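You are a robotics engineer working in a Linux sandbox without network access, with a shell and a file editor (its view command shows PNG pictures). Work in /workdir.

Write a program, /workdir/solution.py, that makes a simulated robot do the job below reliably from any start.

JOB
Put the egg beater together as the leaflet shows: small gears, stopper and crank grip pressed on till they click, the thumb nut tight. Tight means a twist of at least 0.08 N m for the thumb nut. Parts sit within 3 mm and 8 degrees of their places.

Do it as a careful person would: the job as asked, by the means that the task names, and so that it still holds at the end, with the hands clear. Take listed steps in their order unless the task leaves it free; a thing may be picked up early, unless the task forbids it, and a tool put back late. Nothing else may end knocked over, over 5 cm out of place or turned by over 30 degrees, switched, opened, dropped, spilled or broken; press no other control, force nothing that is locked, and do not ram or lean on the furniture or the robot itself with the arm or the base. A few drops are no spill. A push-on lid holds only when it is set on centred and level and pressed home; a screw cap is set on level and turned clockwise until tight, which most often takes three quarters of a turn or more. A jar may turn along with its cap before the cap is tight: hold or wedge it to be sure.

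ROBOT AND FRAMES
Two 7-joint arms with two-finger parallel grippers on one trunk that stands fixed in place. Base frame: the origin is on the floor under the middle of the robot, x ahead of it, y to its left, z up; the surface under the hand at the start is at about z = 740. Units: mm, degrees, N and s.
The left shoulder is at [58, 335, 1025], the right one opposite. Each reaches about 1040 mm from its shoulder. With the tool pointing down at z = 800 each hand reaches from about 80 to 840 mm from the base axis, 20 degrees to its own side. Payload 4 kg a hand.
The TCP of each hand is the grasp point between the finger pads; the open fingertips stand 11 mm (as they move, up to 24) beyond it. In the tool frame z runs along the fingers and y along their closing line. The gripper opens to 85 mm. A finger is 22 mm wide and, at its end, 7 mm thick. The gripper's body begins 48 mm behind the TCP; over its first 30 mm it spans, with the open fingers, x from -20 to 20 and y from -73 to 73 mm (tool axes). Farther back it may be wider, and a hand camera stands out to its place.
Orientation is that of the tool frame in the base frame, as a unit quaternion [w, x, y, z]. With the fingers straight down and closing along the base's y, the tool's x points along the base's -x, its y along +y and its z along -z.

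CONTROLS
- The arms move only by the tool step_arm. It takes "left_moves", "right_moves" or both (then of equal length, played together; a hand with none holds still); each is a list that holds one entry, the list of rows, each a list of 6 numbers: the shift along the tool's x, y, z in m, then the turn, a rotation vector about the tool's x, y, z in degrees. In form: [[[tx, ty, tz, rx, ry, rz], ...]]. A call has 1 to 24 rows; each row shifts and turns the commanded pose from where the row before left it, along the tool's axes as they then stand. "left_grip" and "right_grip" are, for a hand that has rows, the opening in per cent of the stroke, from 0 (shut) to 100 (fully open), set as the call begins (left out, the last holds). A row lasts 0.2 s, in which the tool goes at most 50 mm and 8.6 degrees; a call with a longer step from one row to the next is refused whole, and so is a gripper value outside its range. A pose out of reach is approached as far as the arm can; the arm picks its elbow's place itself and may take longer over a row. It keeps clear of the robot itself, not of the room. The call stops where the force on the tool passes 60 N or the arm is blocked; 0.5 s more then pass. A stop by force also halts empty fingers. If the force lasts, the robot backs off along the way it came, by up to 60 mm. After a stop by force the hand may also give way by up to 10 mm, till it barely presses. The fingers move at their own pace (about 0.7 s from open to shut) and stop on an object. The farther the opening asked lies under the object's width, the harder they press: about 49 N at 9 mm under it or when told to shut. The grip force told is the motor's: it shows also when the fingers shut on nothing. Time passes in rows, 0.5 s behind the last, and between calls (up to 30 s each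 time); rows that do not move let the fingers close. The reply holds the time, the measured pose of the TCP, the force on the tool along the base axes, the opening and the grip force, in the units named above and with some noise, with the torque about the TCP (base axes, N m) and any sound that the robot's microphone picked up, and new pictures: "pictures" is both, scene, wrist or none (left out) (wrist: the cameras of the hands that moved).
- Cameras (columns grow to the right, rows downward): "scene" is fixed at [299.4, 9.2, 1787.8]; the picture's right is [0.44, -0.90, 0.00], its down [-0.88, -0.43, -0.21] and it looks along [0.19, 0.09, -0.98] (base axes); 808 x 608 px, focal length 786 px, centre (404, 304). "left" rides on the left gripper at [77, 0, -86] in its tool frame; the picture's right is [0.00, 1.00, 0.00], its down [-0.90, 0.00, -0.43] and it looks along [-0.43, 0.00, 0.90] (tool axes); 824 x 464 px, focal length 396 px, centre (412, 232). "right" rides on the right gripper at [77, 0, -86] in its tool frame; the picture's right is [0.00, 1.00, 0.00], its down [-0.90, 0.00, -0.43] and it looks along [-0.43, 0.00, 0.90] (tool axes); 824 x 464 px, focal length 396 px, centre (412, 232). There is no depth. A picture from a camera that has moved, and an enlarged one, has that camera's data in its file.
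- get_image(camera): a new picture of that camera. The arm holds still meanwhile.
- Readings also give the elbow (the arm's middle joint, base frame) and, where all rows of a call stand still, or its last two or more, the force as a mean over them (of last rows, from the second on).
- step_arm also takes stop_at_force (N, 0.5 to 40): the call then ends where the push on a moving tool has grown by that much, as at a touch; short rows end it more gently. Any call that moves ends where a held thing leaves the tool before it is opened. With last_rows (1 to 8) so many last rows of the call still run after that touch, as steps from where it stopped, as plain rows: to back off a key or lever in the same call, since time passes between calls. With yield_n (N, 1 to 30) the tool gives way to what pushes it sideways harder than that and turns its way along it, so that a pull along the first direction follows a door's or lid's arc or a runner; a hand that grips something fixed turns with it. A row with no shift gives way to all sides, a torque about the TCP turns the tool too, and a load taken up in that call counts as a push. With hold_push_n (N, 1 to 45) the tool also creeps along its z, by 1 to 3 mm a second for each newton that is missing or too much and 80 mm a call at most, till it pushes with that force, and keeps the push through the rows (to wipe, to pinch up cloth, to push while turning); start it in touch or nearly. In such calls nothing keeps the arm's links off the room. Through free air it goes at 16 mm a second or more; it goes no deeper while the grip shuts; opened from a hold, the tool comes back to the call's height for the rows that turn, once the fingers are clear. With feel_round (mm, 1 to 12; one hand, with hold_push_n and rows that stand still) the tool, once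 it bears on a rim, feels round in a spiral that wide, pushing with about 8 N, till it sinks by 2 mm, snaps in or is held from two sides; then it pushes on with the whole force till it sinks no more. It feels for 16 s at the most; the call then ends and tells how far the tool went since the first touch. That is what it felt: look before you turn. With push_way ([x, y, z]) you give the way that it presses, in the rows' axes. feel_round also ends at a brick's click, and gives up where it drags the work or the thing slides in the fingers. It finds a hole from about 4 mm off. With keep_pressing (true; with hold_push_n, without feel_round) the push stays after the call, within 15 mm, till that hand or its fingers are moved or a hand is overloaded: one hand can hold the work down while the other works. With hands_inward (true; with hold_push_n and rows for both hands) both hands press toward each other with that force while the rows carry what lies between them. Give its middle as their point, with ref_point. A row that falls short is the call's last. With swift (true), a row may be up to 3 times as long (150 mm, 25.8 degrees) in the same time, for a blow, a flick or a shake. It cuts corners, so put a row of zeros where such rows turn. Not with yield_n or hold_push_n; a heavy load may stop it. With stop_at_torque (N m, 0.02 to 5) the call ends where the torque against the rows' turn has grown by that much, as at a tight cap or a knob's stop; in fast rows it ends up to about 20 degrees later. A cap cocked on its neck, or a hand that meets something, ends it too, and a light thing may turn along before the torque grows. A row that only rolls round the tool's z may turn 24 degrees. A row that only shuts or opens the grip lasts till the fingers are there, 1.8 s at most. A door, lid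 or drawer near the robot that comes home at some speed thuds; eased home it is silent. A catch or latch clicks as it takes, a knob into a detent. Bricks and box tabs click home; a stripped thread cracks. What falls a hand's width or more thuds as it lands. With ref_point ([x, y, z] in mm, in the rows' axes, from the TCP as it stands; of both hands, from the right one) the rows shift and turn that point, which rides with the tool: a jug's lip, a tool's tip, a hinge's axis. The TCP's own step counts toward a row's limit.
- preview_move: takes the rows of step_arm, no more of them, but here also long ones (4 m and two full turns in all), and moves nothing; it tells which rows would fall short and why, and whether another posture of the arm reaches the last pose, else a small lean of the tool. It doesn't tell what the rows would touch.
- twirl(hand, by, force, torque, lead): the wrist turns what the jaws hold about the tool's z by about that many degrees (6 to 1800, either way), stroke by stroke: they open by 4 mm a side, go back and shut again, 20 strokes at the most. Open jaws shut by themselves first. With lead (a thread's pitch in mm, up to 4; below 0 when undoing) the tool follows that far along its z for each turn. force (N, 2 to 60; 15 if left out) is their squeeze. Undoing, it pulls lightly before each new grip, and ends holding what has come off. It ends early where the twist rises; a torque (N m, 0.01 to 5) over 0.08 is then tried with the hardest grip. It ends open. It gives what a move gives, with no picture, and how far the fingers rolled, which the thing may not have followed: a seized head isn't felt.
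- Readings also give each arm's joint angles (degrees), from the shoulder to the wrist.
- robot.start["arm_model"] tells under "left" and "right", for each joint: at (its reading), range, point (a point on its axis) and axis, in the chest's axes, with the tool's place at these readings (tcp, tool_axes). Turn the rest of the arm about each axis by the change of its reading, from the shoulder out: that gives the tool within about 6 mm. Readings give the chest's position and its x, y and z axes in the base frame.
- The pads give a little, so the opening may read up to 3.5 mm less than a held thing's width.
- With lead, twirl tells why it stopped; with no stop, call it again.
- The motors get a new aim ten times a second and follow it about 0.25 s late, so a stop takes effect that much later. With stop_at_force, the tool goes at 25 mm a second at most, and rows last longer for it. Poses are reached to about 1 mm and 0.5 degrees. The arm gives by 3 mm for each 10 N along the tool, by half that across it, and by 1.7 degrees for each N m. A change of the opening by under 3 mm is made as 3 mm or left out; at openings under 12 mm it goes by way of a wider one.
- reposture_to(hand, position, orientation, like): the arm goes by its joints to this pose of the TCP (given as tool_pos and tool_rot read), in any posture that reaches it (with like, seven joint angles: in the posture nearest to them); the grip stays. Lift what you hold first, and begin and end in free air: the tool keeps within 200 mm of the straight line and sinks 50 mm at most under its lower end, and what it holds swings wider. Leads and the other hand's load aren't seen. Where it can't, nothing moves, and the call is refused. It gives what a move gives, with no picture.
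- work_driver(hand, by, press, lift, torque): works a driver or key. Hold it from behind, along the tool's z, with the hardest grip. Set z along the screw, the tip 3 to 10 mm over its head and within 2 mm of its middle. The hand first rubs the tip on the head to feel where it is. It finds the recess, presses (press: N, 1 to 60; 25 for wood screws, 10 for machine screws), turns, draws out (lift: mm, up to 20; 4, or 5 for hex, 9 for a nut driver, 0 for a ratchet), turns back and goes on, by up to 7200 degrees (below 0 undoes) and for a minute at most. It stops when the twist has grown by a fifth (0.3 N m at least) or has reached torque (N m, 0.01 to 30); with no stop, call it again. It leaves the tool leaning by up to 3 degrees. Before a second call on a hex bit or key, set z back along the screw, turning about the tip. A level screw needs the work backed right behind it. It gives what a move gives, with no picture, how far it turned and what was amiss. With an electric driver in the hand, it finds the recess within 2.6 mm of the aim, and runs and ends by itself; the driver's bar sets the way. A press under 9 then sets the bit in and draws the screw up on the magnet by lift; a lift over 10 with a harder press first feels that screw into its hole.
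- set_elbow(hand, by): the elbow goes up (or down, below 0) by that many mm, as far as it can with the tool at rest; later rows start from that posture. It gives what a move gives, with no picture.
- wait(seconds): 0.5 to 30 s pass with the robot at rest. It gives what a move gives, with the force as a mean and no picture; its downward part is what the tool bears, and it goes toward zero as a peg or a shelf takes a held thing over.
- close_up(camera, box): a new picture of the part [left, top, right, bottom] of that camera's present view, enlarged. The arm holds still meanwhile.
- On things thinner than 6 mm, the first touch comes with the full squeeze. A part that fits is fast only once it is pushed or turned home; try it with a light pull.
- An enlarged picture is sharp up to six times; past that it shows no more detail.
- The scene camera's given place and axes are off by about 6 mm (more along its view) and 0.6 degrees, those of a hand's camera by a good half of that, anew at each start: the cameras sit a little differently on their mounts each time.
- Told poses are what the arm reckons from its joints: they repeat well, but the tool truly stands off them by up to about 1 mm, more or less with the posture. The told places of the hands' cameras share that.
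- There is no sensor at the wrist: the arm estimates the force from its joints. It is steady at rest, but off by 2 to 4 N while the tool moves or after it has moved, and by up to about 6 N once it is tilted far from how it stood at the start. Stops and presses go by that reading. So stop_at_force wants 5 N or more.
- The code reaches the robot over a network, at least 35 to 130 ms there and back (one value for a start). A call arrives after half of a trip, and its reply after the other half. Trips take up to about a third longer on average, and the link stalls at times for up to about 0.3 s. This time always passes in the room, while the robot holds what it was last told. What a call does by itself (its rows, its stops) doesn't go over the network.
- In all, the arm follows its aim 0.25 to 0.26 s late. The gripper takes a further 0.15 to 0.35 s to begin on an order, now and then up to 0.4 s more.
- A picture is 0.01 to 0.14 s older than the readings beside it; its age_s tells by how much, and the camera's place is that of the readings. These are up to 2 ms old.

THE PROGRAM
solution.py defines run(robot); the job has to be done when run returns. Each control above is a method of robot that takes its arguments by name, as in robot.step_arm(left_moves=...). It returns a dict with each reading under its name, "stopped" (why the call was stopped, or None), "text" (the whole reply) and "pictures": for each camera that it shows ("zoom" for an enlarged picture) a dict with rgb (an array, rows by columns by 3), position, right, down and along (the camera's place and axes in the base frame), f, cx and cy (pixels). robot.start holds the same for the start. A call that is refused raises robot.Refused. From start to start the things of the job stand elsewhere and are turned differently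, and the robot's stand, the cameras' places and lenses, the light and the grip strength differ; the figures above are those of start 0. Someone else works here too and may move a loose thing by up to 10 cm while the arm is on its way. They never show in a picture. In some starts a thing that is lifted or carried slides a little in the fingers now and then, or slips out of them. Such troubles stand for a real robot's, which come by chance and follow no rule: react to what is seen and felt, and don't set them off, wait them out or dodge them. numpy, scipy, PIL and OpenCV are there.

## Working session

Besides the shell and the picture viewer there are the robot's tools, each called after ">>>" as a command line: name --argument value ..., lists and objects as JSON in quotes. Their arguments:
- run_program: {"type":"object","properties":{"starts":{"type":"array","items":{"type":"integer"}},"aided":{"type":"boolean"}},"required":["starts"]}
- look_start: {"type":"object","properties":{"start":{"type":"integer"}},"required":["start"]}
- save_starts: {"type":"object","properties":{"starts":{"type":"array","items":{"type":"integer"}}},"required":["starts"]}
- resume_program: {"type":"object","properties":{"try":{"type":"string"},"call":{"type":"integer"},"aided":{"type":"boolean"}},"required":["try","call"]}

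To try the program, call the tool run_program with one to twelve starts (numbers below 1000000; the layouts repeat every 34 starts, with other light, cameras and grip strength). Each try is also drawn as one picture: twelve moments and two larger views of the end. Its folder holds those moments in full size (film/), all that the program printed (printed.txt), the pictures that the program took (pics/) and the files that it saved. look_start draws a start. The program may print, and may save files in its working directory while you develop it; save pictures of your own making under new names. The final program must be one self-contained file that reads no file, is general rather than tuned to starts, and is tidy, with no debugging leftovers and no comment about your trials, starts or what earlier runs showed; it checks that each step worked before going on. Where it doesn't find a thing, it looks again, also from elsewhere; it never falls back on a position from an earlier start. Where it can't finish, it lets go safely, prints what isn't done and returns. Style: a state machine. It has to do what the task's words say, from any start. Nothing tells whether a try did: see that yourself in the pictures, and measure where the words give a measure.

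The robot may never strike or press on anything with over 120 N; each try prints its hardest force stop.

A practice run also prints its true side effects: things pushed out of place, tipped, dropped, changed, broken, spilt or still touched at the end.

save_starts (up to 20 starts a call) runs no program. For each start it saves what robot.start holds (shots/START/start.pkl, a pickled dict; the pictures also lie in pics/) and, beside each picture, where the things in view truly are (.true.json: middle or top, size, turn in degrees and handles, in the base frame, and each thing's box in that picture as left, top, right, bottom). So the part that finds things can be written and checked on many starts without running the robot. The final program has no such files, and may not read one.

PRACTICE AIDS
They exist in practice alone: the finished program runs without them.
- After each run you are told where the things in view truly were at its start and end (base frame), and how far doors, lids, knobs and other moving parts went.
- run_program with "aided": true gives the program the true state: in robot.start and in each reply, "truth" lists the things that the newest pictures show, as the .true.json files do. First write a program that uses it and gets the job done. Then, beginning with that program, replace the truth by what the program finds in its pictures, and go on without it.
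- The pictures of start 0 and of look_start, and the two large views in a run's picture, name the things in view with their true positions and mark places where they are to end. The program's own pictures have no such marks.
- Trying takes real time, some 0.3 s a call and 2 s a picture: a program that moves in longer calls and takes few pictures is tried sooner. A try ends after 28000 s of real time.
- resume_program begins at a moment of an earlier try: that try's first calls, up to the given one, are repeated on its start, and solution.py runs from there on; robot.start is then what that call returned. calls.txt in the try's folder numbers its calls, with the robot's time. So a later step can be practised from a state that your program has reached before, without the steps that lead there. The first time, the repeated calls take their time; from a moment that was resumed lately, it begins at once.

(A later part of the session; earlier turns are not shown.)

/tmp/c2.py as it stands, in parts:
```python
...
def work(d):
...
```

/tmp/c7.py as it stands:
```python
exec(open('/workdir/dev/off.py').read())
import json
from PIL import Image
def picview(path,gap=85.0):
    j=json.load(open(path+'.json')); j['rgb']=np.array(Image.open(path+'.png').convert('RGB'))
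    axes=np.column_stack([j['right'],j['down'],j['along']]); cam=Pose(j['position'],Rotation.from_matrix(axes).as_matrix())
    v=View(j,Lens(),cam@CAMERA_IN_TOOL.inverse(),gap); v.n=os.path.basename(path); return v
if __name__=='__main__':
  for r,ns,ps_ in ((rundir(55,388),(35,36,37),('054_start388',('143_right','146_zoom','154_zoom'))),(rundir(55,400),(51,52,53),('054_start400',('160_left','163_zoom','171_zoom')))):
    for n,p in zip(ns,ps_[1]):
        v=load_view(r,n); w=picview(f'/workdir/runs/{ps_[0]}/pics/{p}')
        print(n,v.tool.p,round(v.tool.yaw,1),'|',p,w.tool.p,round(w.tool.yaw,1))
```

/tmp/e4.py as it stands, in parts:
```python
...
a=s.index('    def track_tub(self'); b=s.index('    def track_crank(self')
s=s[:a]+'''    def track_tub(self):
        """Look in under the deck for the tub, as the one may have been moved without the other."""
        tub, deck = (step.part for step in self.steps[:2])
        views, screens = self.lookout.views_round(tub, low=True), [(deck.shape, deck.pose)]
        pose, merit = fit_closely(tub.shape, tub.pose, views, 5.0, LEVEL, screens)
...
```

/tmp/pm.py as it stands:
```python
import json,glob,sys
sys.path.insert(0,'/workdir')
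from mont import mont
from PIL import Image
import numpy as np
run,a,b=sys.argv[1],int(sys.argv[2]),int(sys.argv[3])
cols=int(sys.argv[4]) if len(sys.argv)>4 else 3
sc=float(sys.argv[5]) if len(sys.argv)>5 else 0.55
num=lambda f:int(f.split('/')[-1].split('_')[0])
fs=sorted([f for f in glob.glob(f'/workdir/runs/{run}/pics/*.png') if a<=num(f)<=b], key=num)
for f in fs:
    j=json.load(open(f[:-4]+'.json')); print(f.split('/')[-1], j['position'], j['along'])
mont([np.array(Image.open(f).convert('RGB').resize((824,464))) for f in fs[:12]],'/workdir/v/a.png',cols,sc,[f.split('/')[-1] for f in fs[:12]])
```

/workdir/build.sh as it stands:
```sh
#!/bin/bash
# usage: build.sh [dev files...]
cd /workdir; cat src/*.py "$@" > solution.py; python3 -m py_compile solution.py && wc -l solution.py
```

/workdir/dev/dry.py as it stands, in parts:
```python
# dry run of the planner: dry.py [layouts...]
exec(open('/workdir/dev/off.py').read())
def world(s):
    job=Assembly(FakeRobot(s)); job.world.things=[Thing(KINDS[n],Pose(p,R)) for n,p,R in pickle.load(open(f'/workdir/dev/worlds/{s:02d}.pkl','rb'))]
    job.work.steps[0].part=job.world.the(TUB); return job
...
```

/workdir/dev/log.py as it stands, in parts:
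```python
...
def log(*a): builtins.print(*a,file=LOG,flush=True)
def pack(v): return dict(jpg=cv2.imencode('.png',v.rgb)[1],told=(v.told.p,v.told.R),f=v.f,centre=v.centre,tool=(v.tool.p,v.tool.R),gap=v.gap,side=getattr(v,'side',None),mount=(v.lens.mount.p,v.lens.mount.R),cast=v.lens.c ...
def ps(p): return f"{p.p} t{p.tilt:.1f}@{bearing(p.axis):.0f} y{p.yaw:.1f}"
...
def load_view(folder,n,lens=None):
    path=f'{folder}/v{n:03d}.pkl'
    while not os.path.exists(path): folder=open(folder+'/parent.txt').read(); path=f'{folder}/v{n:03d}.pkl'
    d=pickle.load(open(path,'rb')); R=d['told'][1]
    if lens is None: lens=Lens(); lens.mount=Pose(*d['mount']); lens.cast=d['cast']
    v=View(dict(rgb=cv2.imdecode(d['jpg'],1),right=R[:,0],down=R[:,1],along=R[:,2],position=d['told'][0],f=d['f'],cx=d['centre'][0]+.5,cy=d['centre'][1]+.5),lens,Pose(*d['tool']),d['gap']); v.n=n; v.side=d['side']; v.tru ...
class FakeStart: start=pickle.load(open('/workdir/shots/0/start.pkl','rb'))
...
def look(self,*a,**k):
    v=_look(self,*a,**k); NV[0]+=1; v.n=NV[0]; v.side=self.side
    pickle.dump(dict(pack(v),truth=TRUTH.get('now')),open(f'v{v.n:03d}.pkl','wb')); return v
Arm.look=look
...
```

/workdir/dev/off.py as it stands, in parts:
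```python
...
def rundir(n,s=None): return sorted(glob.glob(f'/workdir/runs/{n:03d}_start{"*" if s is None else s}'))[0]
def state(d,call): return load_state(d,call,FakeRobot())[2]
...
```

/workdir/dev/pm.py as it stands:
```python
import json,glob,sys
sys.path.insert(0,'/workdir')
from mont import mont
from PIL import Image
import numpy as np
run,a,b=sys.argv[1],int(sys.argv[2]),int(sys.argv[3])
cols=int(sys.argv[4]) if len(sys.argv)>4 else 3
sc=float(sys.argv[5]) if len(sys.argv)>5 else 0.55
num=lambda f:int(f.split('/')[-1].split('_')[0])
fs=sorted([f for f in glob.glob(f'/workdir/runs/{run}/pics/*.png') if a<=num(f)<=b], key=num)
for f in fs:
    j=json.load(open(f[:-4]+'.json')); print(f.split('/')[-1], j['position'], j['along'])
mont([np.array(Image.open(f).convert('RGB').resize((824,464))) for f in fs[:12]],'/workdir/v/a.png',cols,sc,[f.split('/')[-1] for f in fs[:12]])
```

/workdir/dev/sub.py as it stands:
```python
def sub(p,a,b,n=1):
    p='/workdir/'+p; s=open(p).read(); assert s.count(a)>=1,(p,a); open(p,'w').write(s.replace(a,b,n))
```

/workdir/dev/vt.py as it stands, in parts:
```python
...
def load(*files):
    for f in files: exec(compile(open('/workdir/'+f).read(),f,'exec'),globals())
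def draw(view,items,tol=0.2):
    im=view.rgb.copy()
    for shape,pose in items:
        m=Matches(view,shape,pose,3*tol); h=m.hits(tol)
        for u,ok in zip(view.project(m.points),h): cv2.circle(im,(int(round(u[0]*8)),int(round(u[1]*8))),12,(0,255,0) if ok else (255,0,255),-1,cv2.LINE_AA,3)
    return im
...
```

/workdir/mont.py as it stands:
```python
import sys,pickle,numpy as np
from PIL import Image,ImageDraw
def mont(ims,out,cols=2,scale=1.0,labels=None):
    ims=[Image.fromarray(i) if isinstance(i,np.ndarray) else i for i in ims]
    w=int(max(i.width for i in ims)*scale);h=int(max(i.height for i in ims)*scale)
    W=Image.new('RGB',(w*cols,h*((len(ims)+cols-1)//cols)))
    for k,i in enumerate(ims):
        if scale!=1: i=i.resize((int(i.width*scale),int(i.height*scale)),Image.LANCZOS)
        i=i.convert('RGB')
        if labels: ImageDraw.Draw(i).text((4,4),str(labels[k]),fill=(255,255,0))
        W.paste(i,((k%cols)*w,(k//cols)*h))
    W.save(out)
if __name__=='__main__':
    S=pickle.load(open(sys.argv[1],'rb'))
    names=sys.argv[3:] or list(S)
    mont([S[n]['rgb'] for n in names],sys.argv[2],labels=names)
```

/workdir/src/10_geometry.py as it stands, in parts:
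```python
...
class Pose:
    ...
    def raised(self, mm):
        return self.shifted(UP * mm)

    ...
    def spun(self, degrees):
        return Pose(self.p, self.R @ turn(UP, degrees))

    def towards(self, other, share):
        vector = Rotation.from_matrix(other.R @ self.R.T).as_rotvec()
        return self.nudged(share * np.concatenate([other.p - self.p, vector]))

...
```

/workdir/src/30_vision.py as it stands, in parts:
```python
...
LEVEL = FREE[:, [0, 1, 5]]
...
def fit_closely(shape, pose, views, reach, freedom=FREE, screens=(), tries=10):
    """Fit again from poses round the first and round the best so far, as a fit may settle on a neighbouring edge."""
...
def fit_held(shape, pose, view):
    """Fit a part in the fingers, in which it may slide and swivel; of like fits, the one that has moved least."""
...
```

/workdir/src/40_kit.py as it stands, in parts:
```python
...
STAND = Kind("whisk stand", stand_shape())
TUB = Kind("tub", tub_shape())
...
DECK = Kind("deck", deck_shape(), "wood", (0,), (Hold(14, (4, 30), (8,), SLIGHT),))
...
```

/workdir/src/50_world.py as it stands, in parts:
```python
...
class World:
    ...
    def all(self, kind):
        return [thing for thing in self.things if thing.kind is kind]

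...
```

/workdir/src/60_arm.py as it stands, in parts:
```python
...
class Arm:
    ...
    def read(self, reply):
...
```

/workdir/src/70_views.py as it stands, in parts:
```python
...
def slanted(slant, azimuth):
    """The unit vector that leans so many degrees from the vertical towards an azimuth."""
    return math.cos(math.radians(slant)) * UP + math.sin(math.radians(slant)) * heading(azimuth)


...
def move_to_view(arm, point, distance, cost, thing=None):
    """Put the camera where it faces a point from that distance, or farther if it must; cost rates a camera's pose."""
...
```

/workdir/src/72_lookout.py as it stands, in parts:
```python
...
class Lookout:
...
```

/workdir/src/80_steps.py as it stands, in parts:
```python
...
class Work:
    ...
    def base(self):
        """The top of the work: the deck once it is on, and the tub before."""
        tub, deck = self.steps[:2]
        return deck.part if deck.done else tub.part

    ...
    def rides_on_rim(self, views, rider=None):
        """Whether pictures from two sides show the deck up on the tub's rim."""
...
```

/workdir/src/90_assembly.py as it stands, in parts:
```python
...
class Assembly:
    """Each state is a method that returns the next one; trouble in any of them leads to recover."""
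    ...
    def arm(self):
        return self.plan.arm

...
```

```bash
cd /workdir; cat > /tmp/c8.py <<'E'
exec(open('/tmp/c7.py').read().split("if __name__")[0])
ims=[]
for s,call,p in ((388,137,'154_zoom'),(400,195,'171_zoom')):
    d=rundir(55,s); job=state(d,call); arm=job.arm
    w=picview(f'/workdir/runs/054_start{s}/pics/{p}',14.1); w.lens=arm.lens
    prior=w.tool@arm.load.pose
    t=time.time(); q,m=fit_held(DECK.shape,prior,w); print(ps(prior),'->',ps(q),m,time.time()-t)
    ims.append(draw(w,[(DECK.shape,q)],0.3))
    best=max((fit_closely(DECK.shape,prior.spun(a),[w],5.0) for a in range(-10,11,2)),key=lambda r:r[1]); print('   best',ps(best[0]),best[1])
    ims.append(draw(w,[(DECK.shape,best[0])],0.3))
mont(ims,'/workdir/v/a.png',2,0.9)
E
OMP_NUM_THREADS=1 python3 /tmp/c8.py
```

```text
[ 576.44 -187.96  850.43] t0.2@124 y-88.0 -> [ 577.17 -188.12  840.35] t0.6@18 y-84.4 0.9605263157894737 2.429424285888672
   best [ 577.16 -188.07  840.36] t0.7@28 y-84.4 0.9606986899563319
[ 591.85 -134.97  848.94] t0.5@143 y-86.2 -> [ 591.14 -134.43  846.76] t0.6@129 y-83.2 0.9260869565217391 1.3147940635681152
   best [ 591.13 -134.44  846.7 ] t0.8@140 y-83.2 0.9134199134199135
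```

View /workdir/v/a.png

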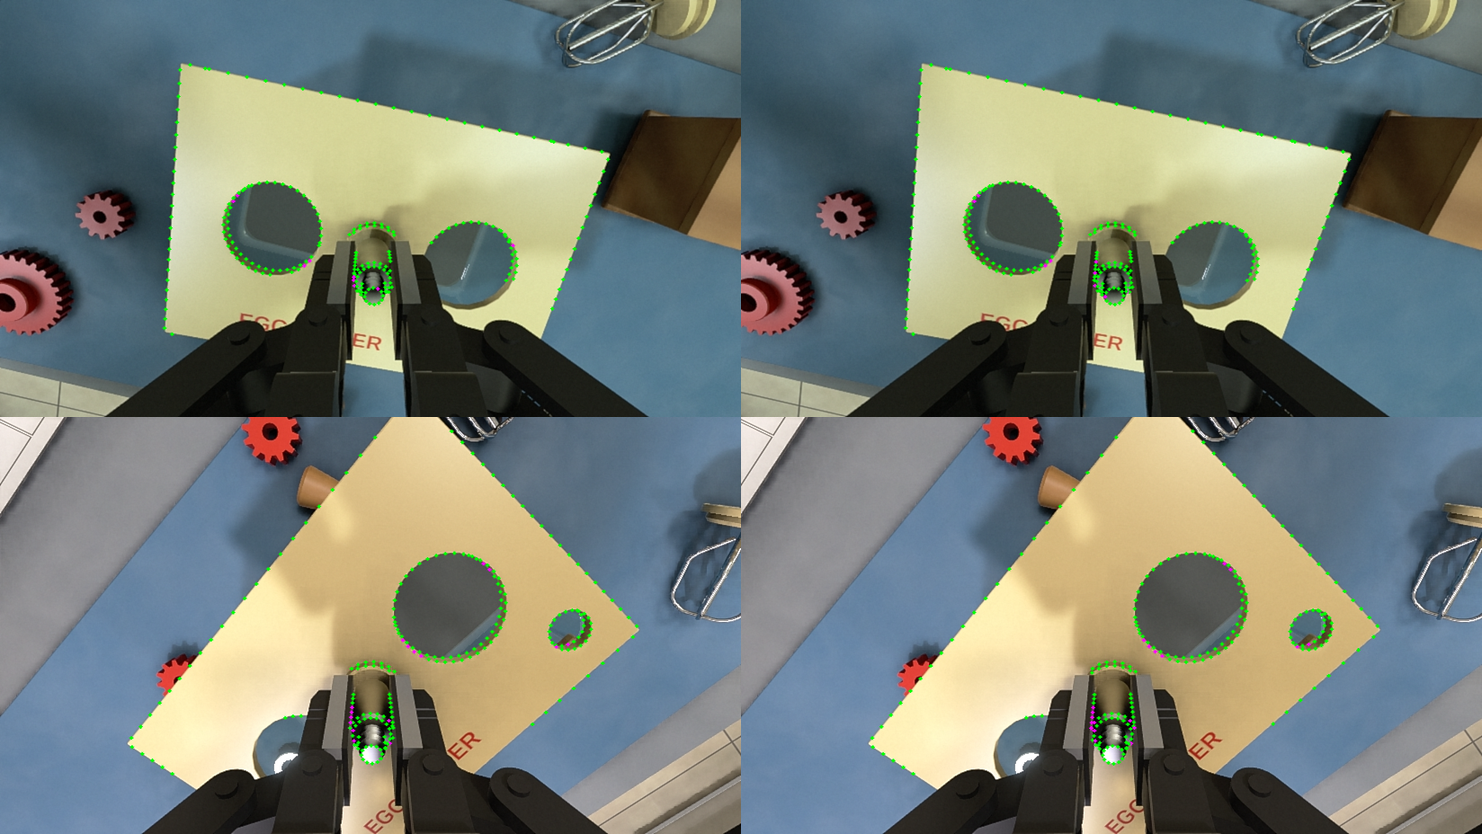

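```bash
cd /workdir; cat > /tmp/c9.py <<'E'
exec(open('/tmp/c7.py').read().split("if __name__")[0])
for s,call,pp,tubs in ((388,137,('154_zoom','212_zoom'),('143_right','235_right','255_right')),(400,195,('171_zoom','231_zoom'),('160_left','240_left','243_left'))):
    d=rundir(55,s); job=state(d,call); arm=job.arm
    print('planned in hand',ps(arm.load.pose))
    for p in pp:
        w=picview(f'/workdir/runs/054_start{s}/pics/{p}',14.1); w.lens=arm.lens
        prior=w.tool@arm.load.pose
        q,m=max((fit_closely(DECK.shape,prior.spun(a).raised(z),[w],5.0) for a in range(-8,9,4) for z in (0,-6,-12)),key=lambda r:r[1]); print(p,ps(q),'d',q.p-prior.p,round(q.yaw-prior.yaw,1),round(m,2))
    for p in tubs:
        w=picview(f'/workdir/runs/054_start{s}/pics/{p}'); w.lens=arm.lens
        q,m=fit_closely(TUB.shape,job.work.base.pose,[w],10.0,LEVEL); print(p,'tub',ps(q),round(m,2))
E
OMP_NUM_THREADS=1 python3 /tmp/c9.py; awk '$1>=128 && $1<=160' runs/054_start400/calls.txt | awk '{printf "%s %s %s;", $1,$2,substr($4,1,4)}'; echo;  awk '$1>=255 && $1<=300' runs/055_start400/calls.txt | awk '{printf "%s %s %s;", $1,$2,substr($4,1,4)}'; sed -n 1,60p src/10_geometry.py | grep -n "def wrap" -A4
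```

```text
planned in hand [-4.99 -0.   33.18] t170.0@0 y104.8
154_zoom [ 577.16 -188.07  840.36] t0.7@27 y-84.4 d [  0.72  -0.1  -10.07] 3.6 0.96
212_zoom [644.33  25.47 780.57] t3.0@-155 y-75.4 d [  1.89   0.5  -14.33] 3.3 0.95
143_right tub [ 576.59 -187.41  748.  ] t0.0@0 y-88.2 0.73
235_right tub [ 573.81 -188.39  748.  ] t0.0@0 y-88.4 0.83
255_right tub [ 573.59 -188.61  748.  ] t0.0@0 y-88.3 0.84
planned in hand [-4.04  0.   34.85] t170.0@0 y45.4
171_zoom [ 591.15 -134.41  846.74] t0.7@134 y-83.2 d [-0.69  0.56 -2.2 ] 3.1 0.93
231_zoom [592.24 105.21 783.8 ] t0.6@15 y4.9 d [-0.98 -0.9  -2.3 ] 7.9 0.94
160_left tub [ 589.74 -134.11  748.  ] t0.0@0 y-86.8 0.82
240_left tub [ 590.49 -135.45  748.  ] t0.0@0 y-86.7 0.82
243_left tub [ 590.95 -136.19  748.  ] t0.0@0 y-86.6 0.78
128 227.7 prev;129 231.5 step;130 231.6 clos;131 232.1 prev;132 236.7 step;133 236.8 clos;134 237.7 prev;135 241.7 step;136 241.8 get_;137 242.2 prev;138 247.6 step;139 247.7 clos;140 248.8 step;141 251.1 step;142 252.5 step;143 254.1 step;144 254.2 prev;145 258.9 step;146 259.0 clos;147 261.2 step;148 262.0 step;149 262.8 step;150 263.7 step;151 264.5 step;152 265.3 step;153 267.7 step;154 269.7 step;155 272.4 step;156 273.3 step;157 274.1 step;158 274.9 step;159 275.8 step;160 278.1 step;
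255 424.5 step;256 424.7 get_;257 425.1 prev;258 428.5 step;259 428.6 get_;260 429.0 prev;261 433.0 step;262 433.1 get_;263 433.7 prev;264 435.7 step;265 435.8 clos;266 436.2 prev;267 439.6 step;268 439.7 clos;269 440.1 prev;270 443.0 step;271 443.1 get_;272 443.3 prev;273 444.9 step;274 445.1 clos;275 446.2 step;276 448.5 step;277 449.7 step;278 451.3 step;279 451.5 prev;280 452.9 step;281 453.0 clos;282 456.5 step;283 457.3 step;284 458.1 step;285 459.0 step;286 459.8 step;287 460.6 step;288 462.6 step;289 464.6 step;290 466.9 step;291 467.7 step;292 468.5 step;293 469.3 step;294 470.2 step;295 472.0 step;296 473.6 step;297 476.0 step;298 476.9 step;299 477.8 step;300 478.6 step;49:def wrap(degrees, period=360.0):
50-    return (degrees + period / 2) % period - period / 2
51-
52-
53-def frame(z, x_hint=(1.0, 0.0, 0.0)):
```

```bash
cd /workdir; python3 /tmp/pm.py 054_start388 288 455 4 0.48 | head -30
```

```text
288_zoom.png [668.2, -389.4, 946.6] [0.251, 0.4321, -0.8663]
291_zoom.png [769.6, -266.3, 968.9] [-0.2159, -0.134, -0.9672]
295_zoom.png [813.1, -433.2, 876.3] [-0.3428, 0.6257, -0.7008]
302_zoom.png [579.1, -300.1, 1029.6] [-0.0243, 0.7013, -0.7125]
303_right.png [579.1, -300.1, 1029.5] [-0.0244, 0.7014, -0.7124]
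315_right.png [489.1, -42.1, 1140.0] [0.2539, -0.4317, -0.8655]
318_right.png [427.9, -273.7, 1140.2] [0.4322, 0.2497, -0.8665]
321_zoom.png [467.0, -232.3, 996.7] [0.4934, -0.0005, -0.8698]
324_zoom.png [574.8, -125.7, 996.8] [-0.0019, -0.493, -0.87]
328_zoom.png [559.1, -149.9, 993.0] [0.1301, -0.4176, -0.8993]
336_right.png [488.0, -42.0, 1140.6] [0.25, -0.4341, -0.8655]
339_right.png [428.4, -273.1, 1140.6] [0.4312, 0.2533, -0.8661]
347_left.png [348.0, 56.0, 1167.9] [-0.0006, 0.0004, -1.0]
350_left.png [442.3, 260.5, 1169.1] [0.0056, -0.0018, -1.0]
353_left.png [608.8, 42.9, 1169.1] [0.0033, 0.0036, -1.0]
358_right.png [363.4, -443.8, 1168.5] [0.0071, -0.0024, -1.0]
361_right.png [469.3, -641.5, 1166.8] [-0.0008, 0.0031, -1.0]
364_right.png [623.4, -416.8, 1168.3] [0.004, 0.0027, -1.0]
368_zoom.png [669.5, -289.8, 965.6] [-0.4329, 0.2474, -0.8668]
371_zoom.png [524.2, -328.7, 966.8] [0.2506, 0.4328, -0.8659]
374_zoom.png [583.0, -337.6, 968.5] [-0.0002, 0.4986, -0.8668]
377_zoom.png [475.0, -231.0, 967.6] [0.5005, -0.0012, -0.8657]
380_zoom.png [674.7, -506.0, 939.8] [0.4326, 0.2482, -0.8668]
383_zoom.png [794.0, -405.5, 963.0] [-0.1255, -0.2245, -0.9663]
387_zoom.png [696.2, -536.0, 910.8] [0.4841, 0.3889, -0.7838]
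396_zoom.png [678.0, 50.6, 933.3] [-0.2586, 0.0099, -0.966]
407_zoom.png [697.7, 116.2, 954.1] [-0.2488, -0.4298, -0.868]
410_zoom.png [552.0, 78.7, 956.0] [0.4287, -0.2467, -0.869]
414_zoom.png [591.3, 113.6, 926.7] [0.2243, -0.3411, -0.9129]
423_zoom.png [542.4, -122.4, 973.4] [0.233, -0.7886, -0.569]
```

View /workdir/v/a.png

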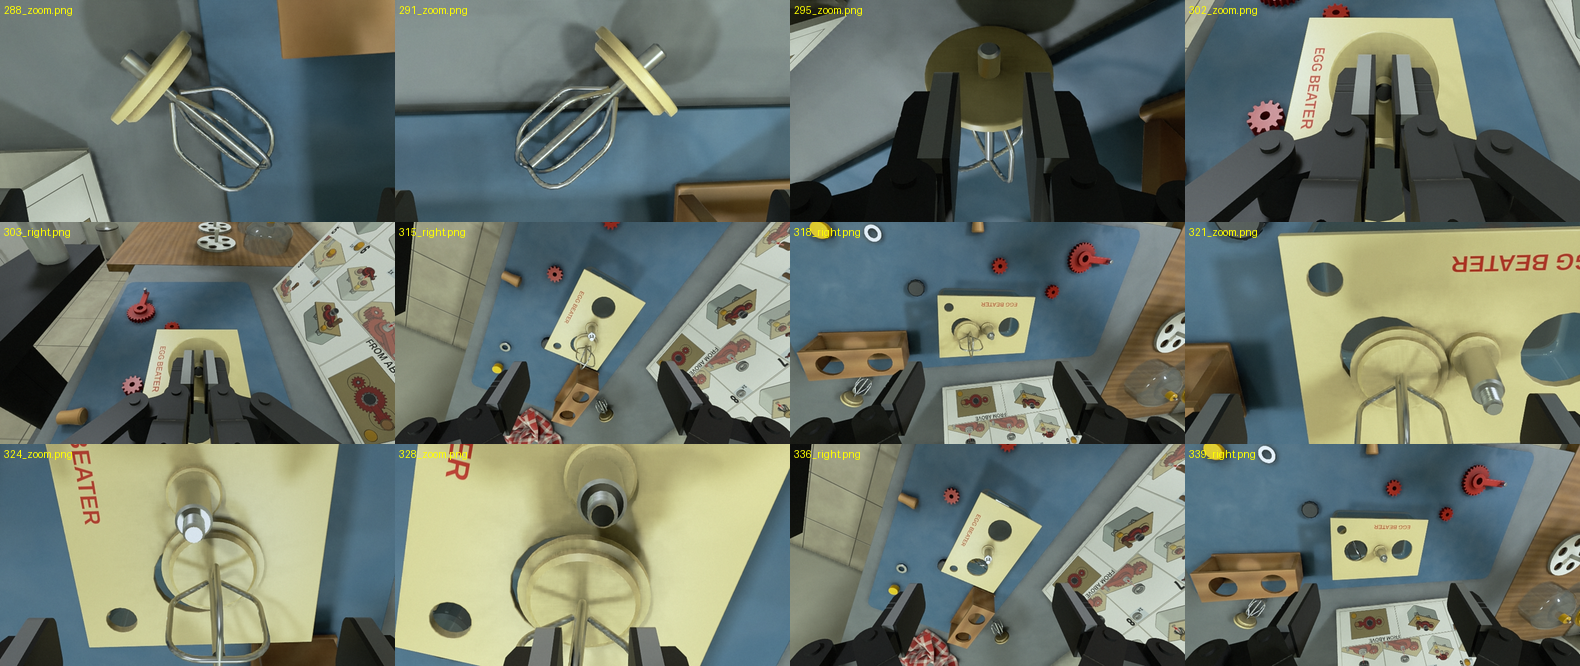

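```bash
cd /workdir
python3 - <<'E'
import sys; sys.path.insert(0,'/workdir/dev')
from sub import sub
sub('/workdir/dev/log.py',"pickle.dump(dict(pack(v),truth=TRUTH.get('now')),","pickle.dump(dict(pack(v),truth=TRUTH.get('now'),joints=self.joints),")
sub('/workdir/dev/log.py',"v.truth=d.get('truth'); return v","v.truth=d.get('truth'); v.joints=d.get('joints'); return v")
E
cat > /tmp/exp_cal.py <<'E'
def _ts(self):
    pickle.dump({k:v for k,v in self.robot.start.items() if k!='pictures'},open('start.pkl','wb'))
    for arm in self.arms[::-1]:
        for target in self.world.all(DECK)+self.world.all(STAND):
            log('EXTRA',arm.side,target.kind.name,NV[0]+1)
            for slant,azimuth,roll,distance in Lookout.CALIBRATION_LOOKS:
                with contextlib.suppress(OutOfReach):
                    move_to_view(arm,target.middle,distance,towards(slanted(slant,azimuth),roll),target); arm.look(); log(NV[0],arm.joints)
    return None
Assembly.calibrate=_ts
E
./build.sh dev/log.py /tmp/exp_cal.py; python3 -c "
import pickle; s=pickle.load(open('shots/0/start.pkl','rb')); print(s['arm_model']['right'])"; cat src/65_finding.py
```

```text
2901 solution.py
{'at': [-10.8, 18.04, -48.65, 80.76, 13.46, 87.1, 143.02], 'range': [[-175.0, 175.0], [-126.0, 126.0], [-175.0, 175.0], [2.0, 145.0], [-175.0, 175.0], [-117.0, 117.0], [-175.0, 175.0]], 'point': [[60.0, -330.0, -128.4], [59.0, -335.3, 0.0], [121.8, -353.7, 200.0], [182.1, -361.0, 401.6], [344.5, -230.4, 392.8], [428.8, -166.5, 387.6], [428.9, -166.2, 220.1]], 'axis': [[0.0, 0.0, 1.0], [0.1874, 0.9823, 0.0], [-0.3042, 0.058, -0.9509], [-0.5774, 0.7827, 0.2325], [-0.7967, -0.6023, 0.0492], [-0.6031, 0.7977, -0.0001], [-0.0011, -0.0007, 1.0]], 'slides': [False, False, False, False, False, False, False], 'tcp': [429.0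, -166.1, 78.1], 'tool_axes': [[-1.0, -0.0019, -0.0011], [-0.0019, 1.0, 0.0007], [0.0011, 0.0007, -1.0]]}


# ---------------------------------------------------------------------------
# Finding things in pictures
# ---------------------------------------------------------------------------

MAT_TINT = np.array([-0.20, -0.14])
# The range of each colour's depth, and of its hue.
COLOURS = {"red": (0.2, 9, -30, 33), "yellow": (0.6, 9, 66, 110), "wood": (0.15, 0.85, 33, 105),
           "grey": (0, 0.17, -180, 181)}
SURE, PLAIN, LIKELY = 0.88, 0.5, 0.3


def has_colour(tints, kind):
    depth = np.hypot(tints[..., 0], tints[..., 1])
    hue = np.degrees(np.arctan2(tints[..., 1], tints[..., 0]))
    ranges = (COLOURS[name] for name in kind.colours.split())
    return np.any([(depth >= pale) & (depth < deep) & (hue >= first) & (hue < last)
                   for pale, deep, first, last in ranges], axis=0)


def learn_cast(views, mat):
    """Set a camera's grey point from the mat, whose own tint is known."""
    patch = mat.pose.apply(level_shifts(160, 355, 10) + UP * MAT_THICKNESS)
    views[0].lens.cast = np.median(np.vstack([view.sample(view.raw_tints, patch) for view in views]), axis=0) - MAT_TINT


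def colour_share(thing, views):
    """In the two views that suit it best, how much of a thing shows in its own colour."""
    shares = []
    for view in views:
        tints = view.sample(view.raw_tints, thing.pose.apply(thing.shape.core)) - view.lens.cast
        if len(tints) > 10:
            shares.append(float(has_colour(tints, thing.kind).mean()))
    return float(np.mean(sorted(shares)[-2:] or [0.0]))


def find_large(kind, poses, shifts, views, screens=()):
    """A large thing that stands level, and how well the pictures bear it out."""
    results = []
    for pose in scan(kind.shape, poses, shifts, views, 6.0, 5):
        for turned in (pose, pose.spun(180)) if kind is DECK else (pose,):
            results.append(fit(kind.shape, turned, views, 13.0, LEVEL, screens, 2.5))
    pose, merit = max(results, key=lambda result: result[1])
    return Thing(kind, pose), merit


def resting(shape, R, middle, floor):
    """The pose with that rotation whose middle is over a point and whose lowest point is on a floor."""
    p = np.array(middle, float) - R @ shape.middle
    p[2] = floor - (shape.hull @ R[2]).min()
    return Pose(p, R)


@functools.lru_cache(maxsize=None)
def attitudes(kind, tilts=None):
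    """The ways that a part may lie: at some tilts, or at any."""
    period = kind.shape.spin_period
    spins = np.arange(0.0, period, 6.0 if tilts else 10.0) if period else (0.0,)
    steepest = {DECK: 40, WHEEL: 40, GEAR: 90, COLLAR: 90}.get(kind, 180)
    step = 8.0 if tilts else 15.0 if kind is WHISK else 18.0
    result = []
    for tilt in tilts or np.arange(0.0, steepest + 1, step):
        count = max(1, round(360 * math.sin(math.radians(tilt)) / step))
        result += [turn(heading(360 * k / count), tilt) @ turn(UP, spin) for k in range(count) for spin in spins]
    return result


def best_views(views, point, world, skip=()):
    """The views that show a point, the plainest first."""
    marks = point + ring(10.0, 0.0, 6)
    rated = []
    for view in views:
        shown = (view.frames(marks, 8.0) & ~view.fingers_hide(marks)).mean()
        if shown > 0.8:
            shown *= 0.05 + world.in_sight(marks, view.camera.p, skip)
            rated.append((shown * view.f / np.linalg.norm(view.camera.p - point), view))
    rated.sort(key=lambda item: -item[0])
    return [view for worth, view in rated if worth > 0.4 * rated[0][0]]


def recognise(kind, near, spread, views, world, skip=()):
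    """A part of this kind within spread of a place, whichever way it lies, and how well it fits.

    skip holds the part as it was thought to lie, if it has been seen before.
    """
    shape = kind.shape
    views = best_views(views, near, world, skip)[:4]
    if not views:
        return None, 0.0
    screens = world.screens(near, skip)
    slack = 0.1 * shape.radius ** 0.85 + 0.5 / float(views[0].scale(near))
    floors = world.floors_near(near)
    floors += [z for z in (thing.hull[:, 2].min() for thing in skip) if np.abs(np.subtract(floors, z)).min() > 3.0]
    floors.sort(key=lambda z: abs(z - near[2]))
    grid = level_shifts(spread, spread, slack)
    shifts = np.vstack([grid + UP * (floor - floors[0]) for floor in floors])

    def rated(pose, merit):
        thing = Thing(kind, pose)
        merit *= min(1.0, 0.2 + colour_share(thing, views)) * min(1.0, 2.0 * evenness(shape, pose, views, screens))
        return thing, merit * math.exp(-(max(0.0, world.hovering(thing, skip) - 3.0) / 8.0) ** 2)

    def candidates(tilts, keep):
        poses = [resting(shape, R, near, floors[0]) for R in attitudes(kind, tilts)]
        return scan(shape, poses, shifts, views[:2], slack, keep, screens)

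    usual = [rated(*fit(shape, pose, views, 2.2 * slack, LEVEL, screens)) for pose in candidates(kind.rests, 4)]
    others = [rated(*fit(shape, pose, views, 2.2 * slack, FREE, screens)) for pose in candidates(None, 6)]
    usual, other = (max(results, key=lambda result: result[1]) for results in (usual, others))
    results = [rated(*fit_closely(shape, thing.pose, views, 2.0 * slack, FREE, screens))
               for thing in (usual[0], other[0], *skip)]
    thing, merit = max(results, key=lambda result: result[1])
    if thing.pose.tilt < 4.0 and 0 in kind.rests:
        thing.pose = fit(shape, Pose(thing.pose.p, frame(UP, thing.pose.R[:, 0])), views, 1.0, UPRIGHT, screens)[0]
    return thing, merit


def colour_spots(kind, views, world):
    """Places where the pictures show a patch of a part's colour, and of about its size, that is not explained."""
    area, lift = 2.0 * kind.shape.radius ** 2, min(0.45 * kind.shape.radius, 22.0)
    covered = any(deck.built_in for deck in world.all(DECK))
    places = []
    for view in views:
        known = [piece for thing in world.things if thing.kind not in (MAT_KIND, TUB) for piece in thing.pieces]
        mask = has_colour(view.tints, kind) & ~view.fingers & ~view.cover(known, 2)
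        mask = cv2.morphologyEx(mask.astype(np.uint8), cv2.MORPH_OPEN, disc(2))
        _, _, stats, centres = cv2.connectedComponentsWithStats(mask)
        for size, centre in zip(stats[1:, cv2.CC_STAT_AREA], centres[1:]):
            low, high = (view.on_level(centre, z + lift) for z in (MAT, MAT + DECK_OVER_TUB))
            place = high if covered and world.shelf(high) else low
            share = size / float(view.scale(place)) ** 2 / area
            if 0.05 < share < 5.0 and world.in_work_area(place):
                places.append((math.exp(-abs(math.log(share / 0.7))), place))
    spots = []
    for worth, place in sorted(places, key=lambda item: -item[0]):
        spot = next((spot for spot in spots if np.linalg.norm(spot[1] - place) < 0.9 * kind.shape.radius), None)
        if spot is None:
            spots.append([worth, place])
        else:
            spot[0] += worth
    return [place for _, place in sorted(spots, key=lambda spot: -spot[0])]


def outline_spots(kind, views, world, count):
    """Places where the pictures show the outline of a grey part standing upright."""
    mat = world.the(MAT_KIND)
    places = mat.pose.apply(level_shifts(*WORK_AREA, 2.5) + UP * (MAT_THICKNESS - 2.0))
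    places = places[world.distances(places + 8.0 * UP, ground=False) > 8.0]
    for deck in world.all(DECK):
        places = np.vstack([places, deck.pose.apply(level_shifts(87, 60, 2.5))])
    return [pose.apply(kind.shape.middle) for pose in
            scan(kind.shape, [Pose(mat.pose.p)], places - mat.pose.p, views, 2.5, count)]


def find_parts(kind, wanted, views, world, phantoms=()):
    """Look all over the work area for loose parts of a kind, but not where phantoms were; each with its merit."""
    spots = colour_spots(kind, views, world)[:wanted + 4 + len(phantoms)]
    if kind.colours == "grey":
        spots = outline_spots(kind, views, world, 4 + len(phantoms)) + spots[:3]
    found, known = [], (*phantoms, *world.all(kind), *world.all(GEARED_WHISK))
    for spot in spots:
        if any(merit > SURE and np.linalg.norm(thing.middle - spot) < kind.shape.radius for thing, merit in found):
            continue
        thing, merit = recognise(kind, spot, 0.45 * kind.shape.radius + 5.0, views, world)
        if merit < LIKELY or any(world.overlap(thing, other) for other in known):
            continue
        if not any(world.overlap(thing, other) for other, m in found if m >= merit):
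            found = [(other, m) for other, m in found if not world.overlap(thing, other)] + [(thing, merit)]
        if sum(merit > SURE for _, merit in found) >= wanted:
            break
    return sorted(found, key=lambda item: -item[1])[:wanted]Traceback (most recent call last):
  File "<stdin>", line 3, in <module>
  File "/workdir/dev/sub.py", line 2, in sub
    p='/workdir/'+p; s=open(p).read(); assert s.count(a)>=1,(p,a); open(p,'w').write(s.replace(a,b,n))
                       ~~~~^^^
FileNotFoundError: [Errno 2] No such file or directory: '/workdir//workdir/dev/log.py'
```

>>> run_program --starts '[400,113]' --aided true

```text
start 400: the program ran to its end; ended at 165 s after 123 calls; force stops 0; side effects: none; picture: runs/056_start400/film.png
truly, at the start (base frame, mm): beater tub middle [589.0, -135.0, 788.0], turned -87.0 degrees; gear deck middle [641.0, 139.0, 774.0], turned 21.0 degrees; whisk head middle [666.0, -261.0, 767.0], turned 103.0 degrees; whisk head middle [484.0, -322.0, 767.0], turned 53.0 degrees; crank wheel middle [408.0, 115.0, 764.0], turned -146.0 degrees; steel collar middle [548.0, -21.0, 751.0], turned -107.0 degrees; small gear middle [646.0, -17.0, 754.0], turned 176.0 degrees; small gear middle [712.0, -168.0, 754.0], turned 9.0 degrees; thumb nut middle [469.0, -80.0, 756.0], turned -70.0 degrees; crank grip middle [666.0, -170.0, 758.0], turned 139.0 degrees; filler stopper middle [378.0, -327.0, 749.0], turned 162.0 degrees; egg beater board middle [559.0, -137.0, 744.0], turned -87.0 degrees; whisk stand middle [671.0, -366.0, 782.0], turned -87.0 degrees; egg beater leaflet middle [892.0, -6.0, 873.0], turned -85.0 degrees
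truly, at the end (base frame, mm): beater tub middle [589.0, -135.0, 788.0], turned -87.0 degrees; gear deck middle [641.0, 139.0, 774.0], turned 21.0 degrees; whisk head middle [666.0, -261.0, 767.0], turned 103.0 degrees; whisk head middle [484.0, -322.0, 767.0], turned 53.0 degrees; crank wheel middle [408.0, 115.0, 764.0], turned -146.0 degrees; steel collar middle [548.0, -21.0, 751.0], turned -107.0 degrees; small gear middle [646.0, -17.0, 754.0], turned 176.0 degrees; small gear middle [712.0, -168.0, 754.0], turned 9.0 degrees; crank grip middle [666.0, -170.0, 758.0], turned 139.0 degrees; filler stopper middle [378.0, -327.0, 749.0], turned 162.0 degrees; whisk stand middle [671.0, -366.0, 782.0], turned -87.0 degrees; egg beater board middle [559.0, -137.0, 744.0], turned -87.0 degrees; red napkin middle [606.0, -622.0, 756.0], its own corners [[567.0, -650.0, 741.0], [511.0, -584.0, 741.0], [587.0, -526.0, 750.0], [716.0, -712.0, 741.0]], 27% lying open; egg beater leaflet middle [892.0, -6.0, 873.0], turned -85.0 degrees; egg bread half middle [430.0, -815.0, 748.0], turned -86.0 degrees

start 113: the program ran to its end; ended at 154 s after 122 calls; force stops 0; side effects: none; picture: runs/056_start113/film.png
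truly, at the start (base frame, mm): beater tub middle [746.0, -98.0, 788.0], turned -89.0 degrees; gear deck middle [699.0, 89.0, 774.0], turned 94.0 degrees; whisk head middle [505.0, -246.0, 767.0], turned 114.0 degrees; whisk head middle [578.0, -87.0, 767.0], turned -122.0 degrees; crank wheel middle [526.0, 204.0, 764.0], turned -31.0 degrees; steel collar middle [641.0, -145.0, 751.0], turned 79.0 degrees; small gear middle [744.0, -453.0, 754.0], turned -25.0 degrees; small gear middle [785.0, -338.0, 752.0], turned -169.0 degrees; thumb nut middle [564.0, -344.0, 756.0], turned 21.0 degrees; crank grip middle [551.0, -288.0, 758.0], turned -81.0 degrees; filler stopper middle [416.0, 34.0, 749.0], turned -21.0 degrees; whisk stand middle [709.0, -324.0, 782.0], turned -89.0 degrees; red napkin middle [656.0, -622.0, 756.0], its own corners [[617.0, -650.0, 741.0], [561.0, -584.0, 741.0], [637.0, -526.0, 750.0], [766.0, -711.0, 741.0]], 27% lying open; egg beater board middle [605.0, -91.0, 744.0], turned -89.0 degrees
truly, at the end (base frame, mm): beater tub middle [746.0, -98.0, 788.0], turned -89.0 degrees; gear deck middle [699.0, 89.0, 774.0], turned 94.0 degrees; whisk head middle [505.0, -246.0, 767.0], turned 114.0 degrees; crank wheel middle [526.0, 204.0, 764.0], turned -31.0 degrees; small gear middle [744.0, -453.0, 754.0], turned -25.0 degrees; small gear middle [785.0, -338.0, 752.0], turned -169.0 degrees; thumb nut middle [564.0, -344.0, 756.0], turned 21.0 degrees; crank grip middle [551.0, -288.0, 758.0], turned -81.0 degrees; filler stopper middle [416.0, 34.0, 749.0], turned -21.0 degrees; whisk stand middle [709.0, -324.0, 782.0], turned -89.0 degrees; egg beater board middle [605.0, -91.0, 744.0], turned -89.0 degrees; egg beater leaflet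 middle [943.0, -96.0, 873.0], turned -97.0 degrees; red napkin middle [656.0, -622.0, 756.0], its own corners [[617.0, -650.0, 741.0], [561.0, -584.0, 741.0], [637.0, -526.0, 750.0], [766.0, -711.0, 741.0]], 27% lying open; egg bread half middle [480.0, -815.0, 748.0], turned -86.0 degrees
```

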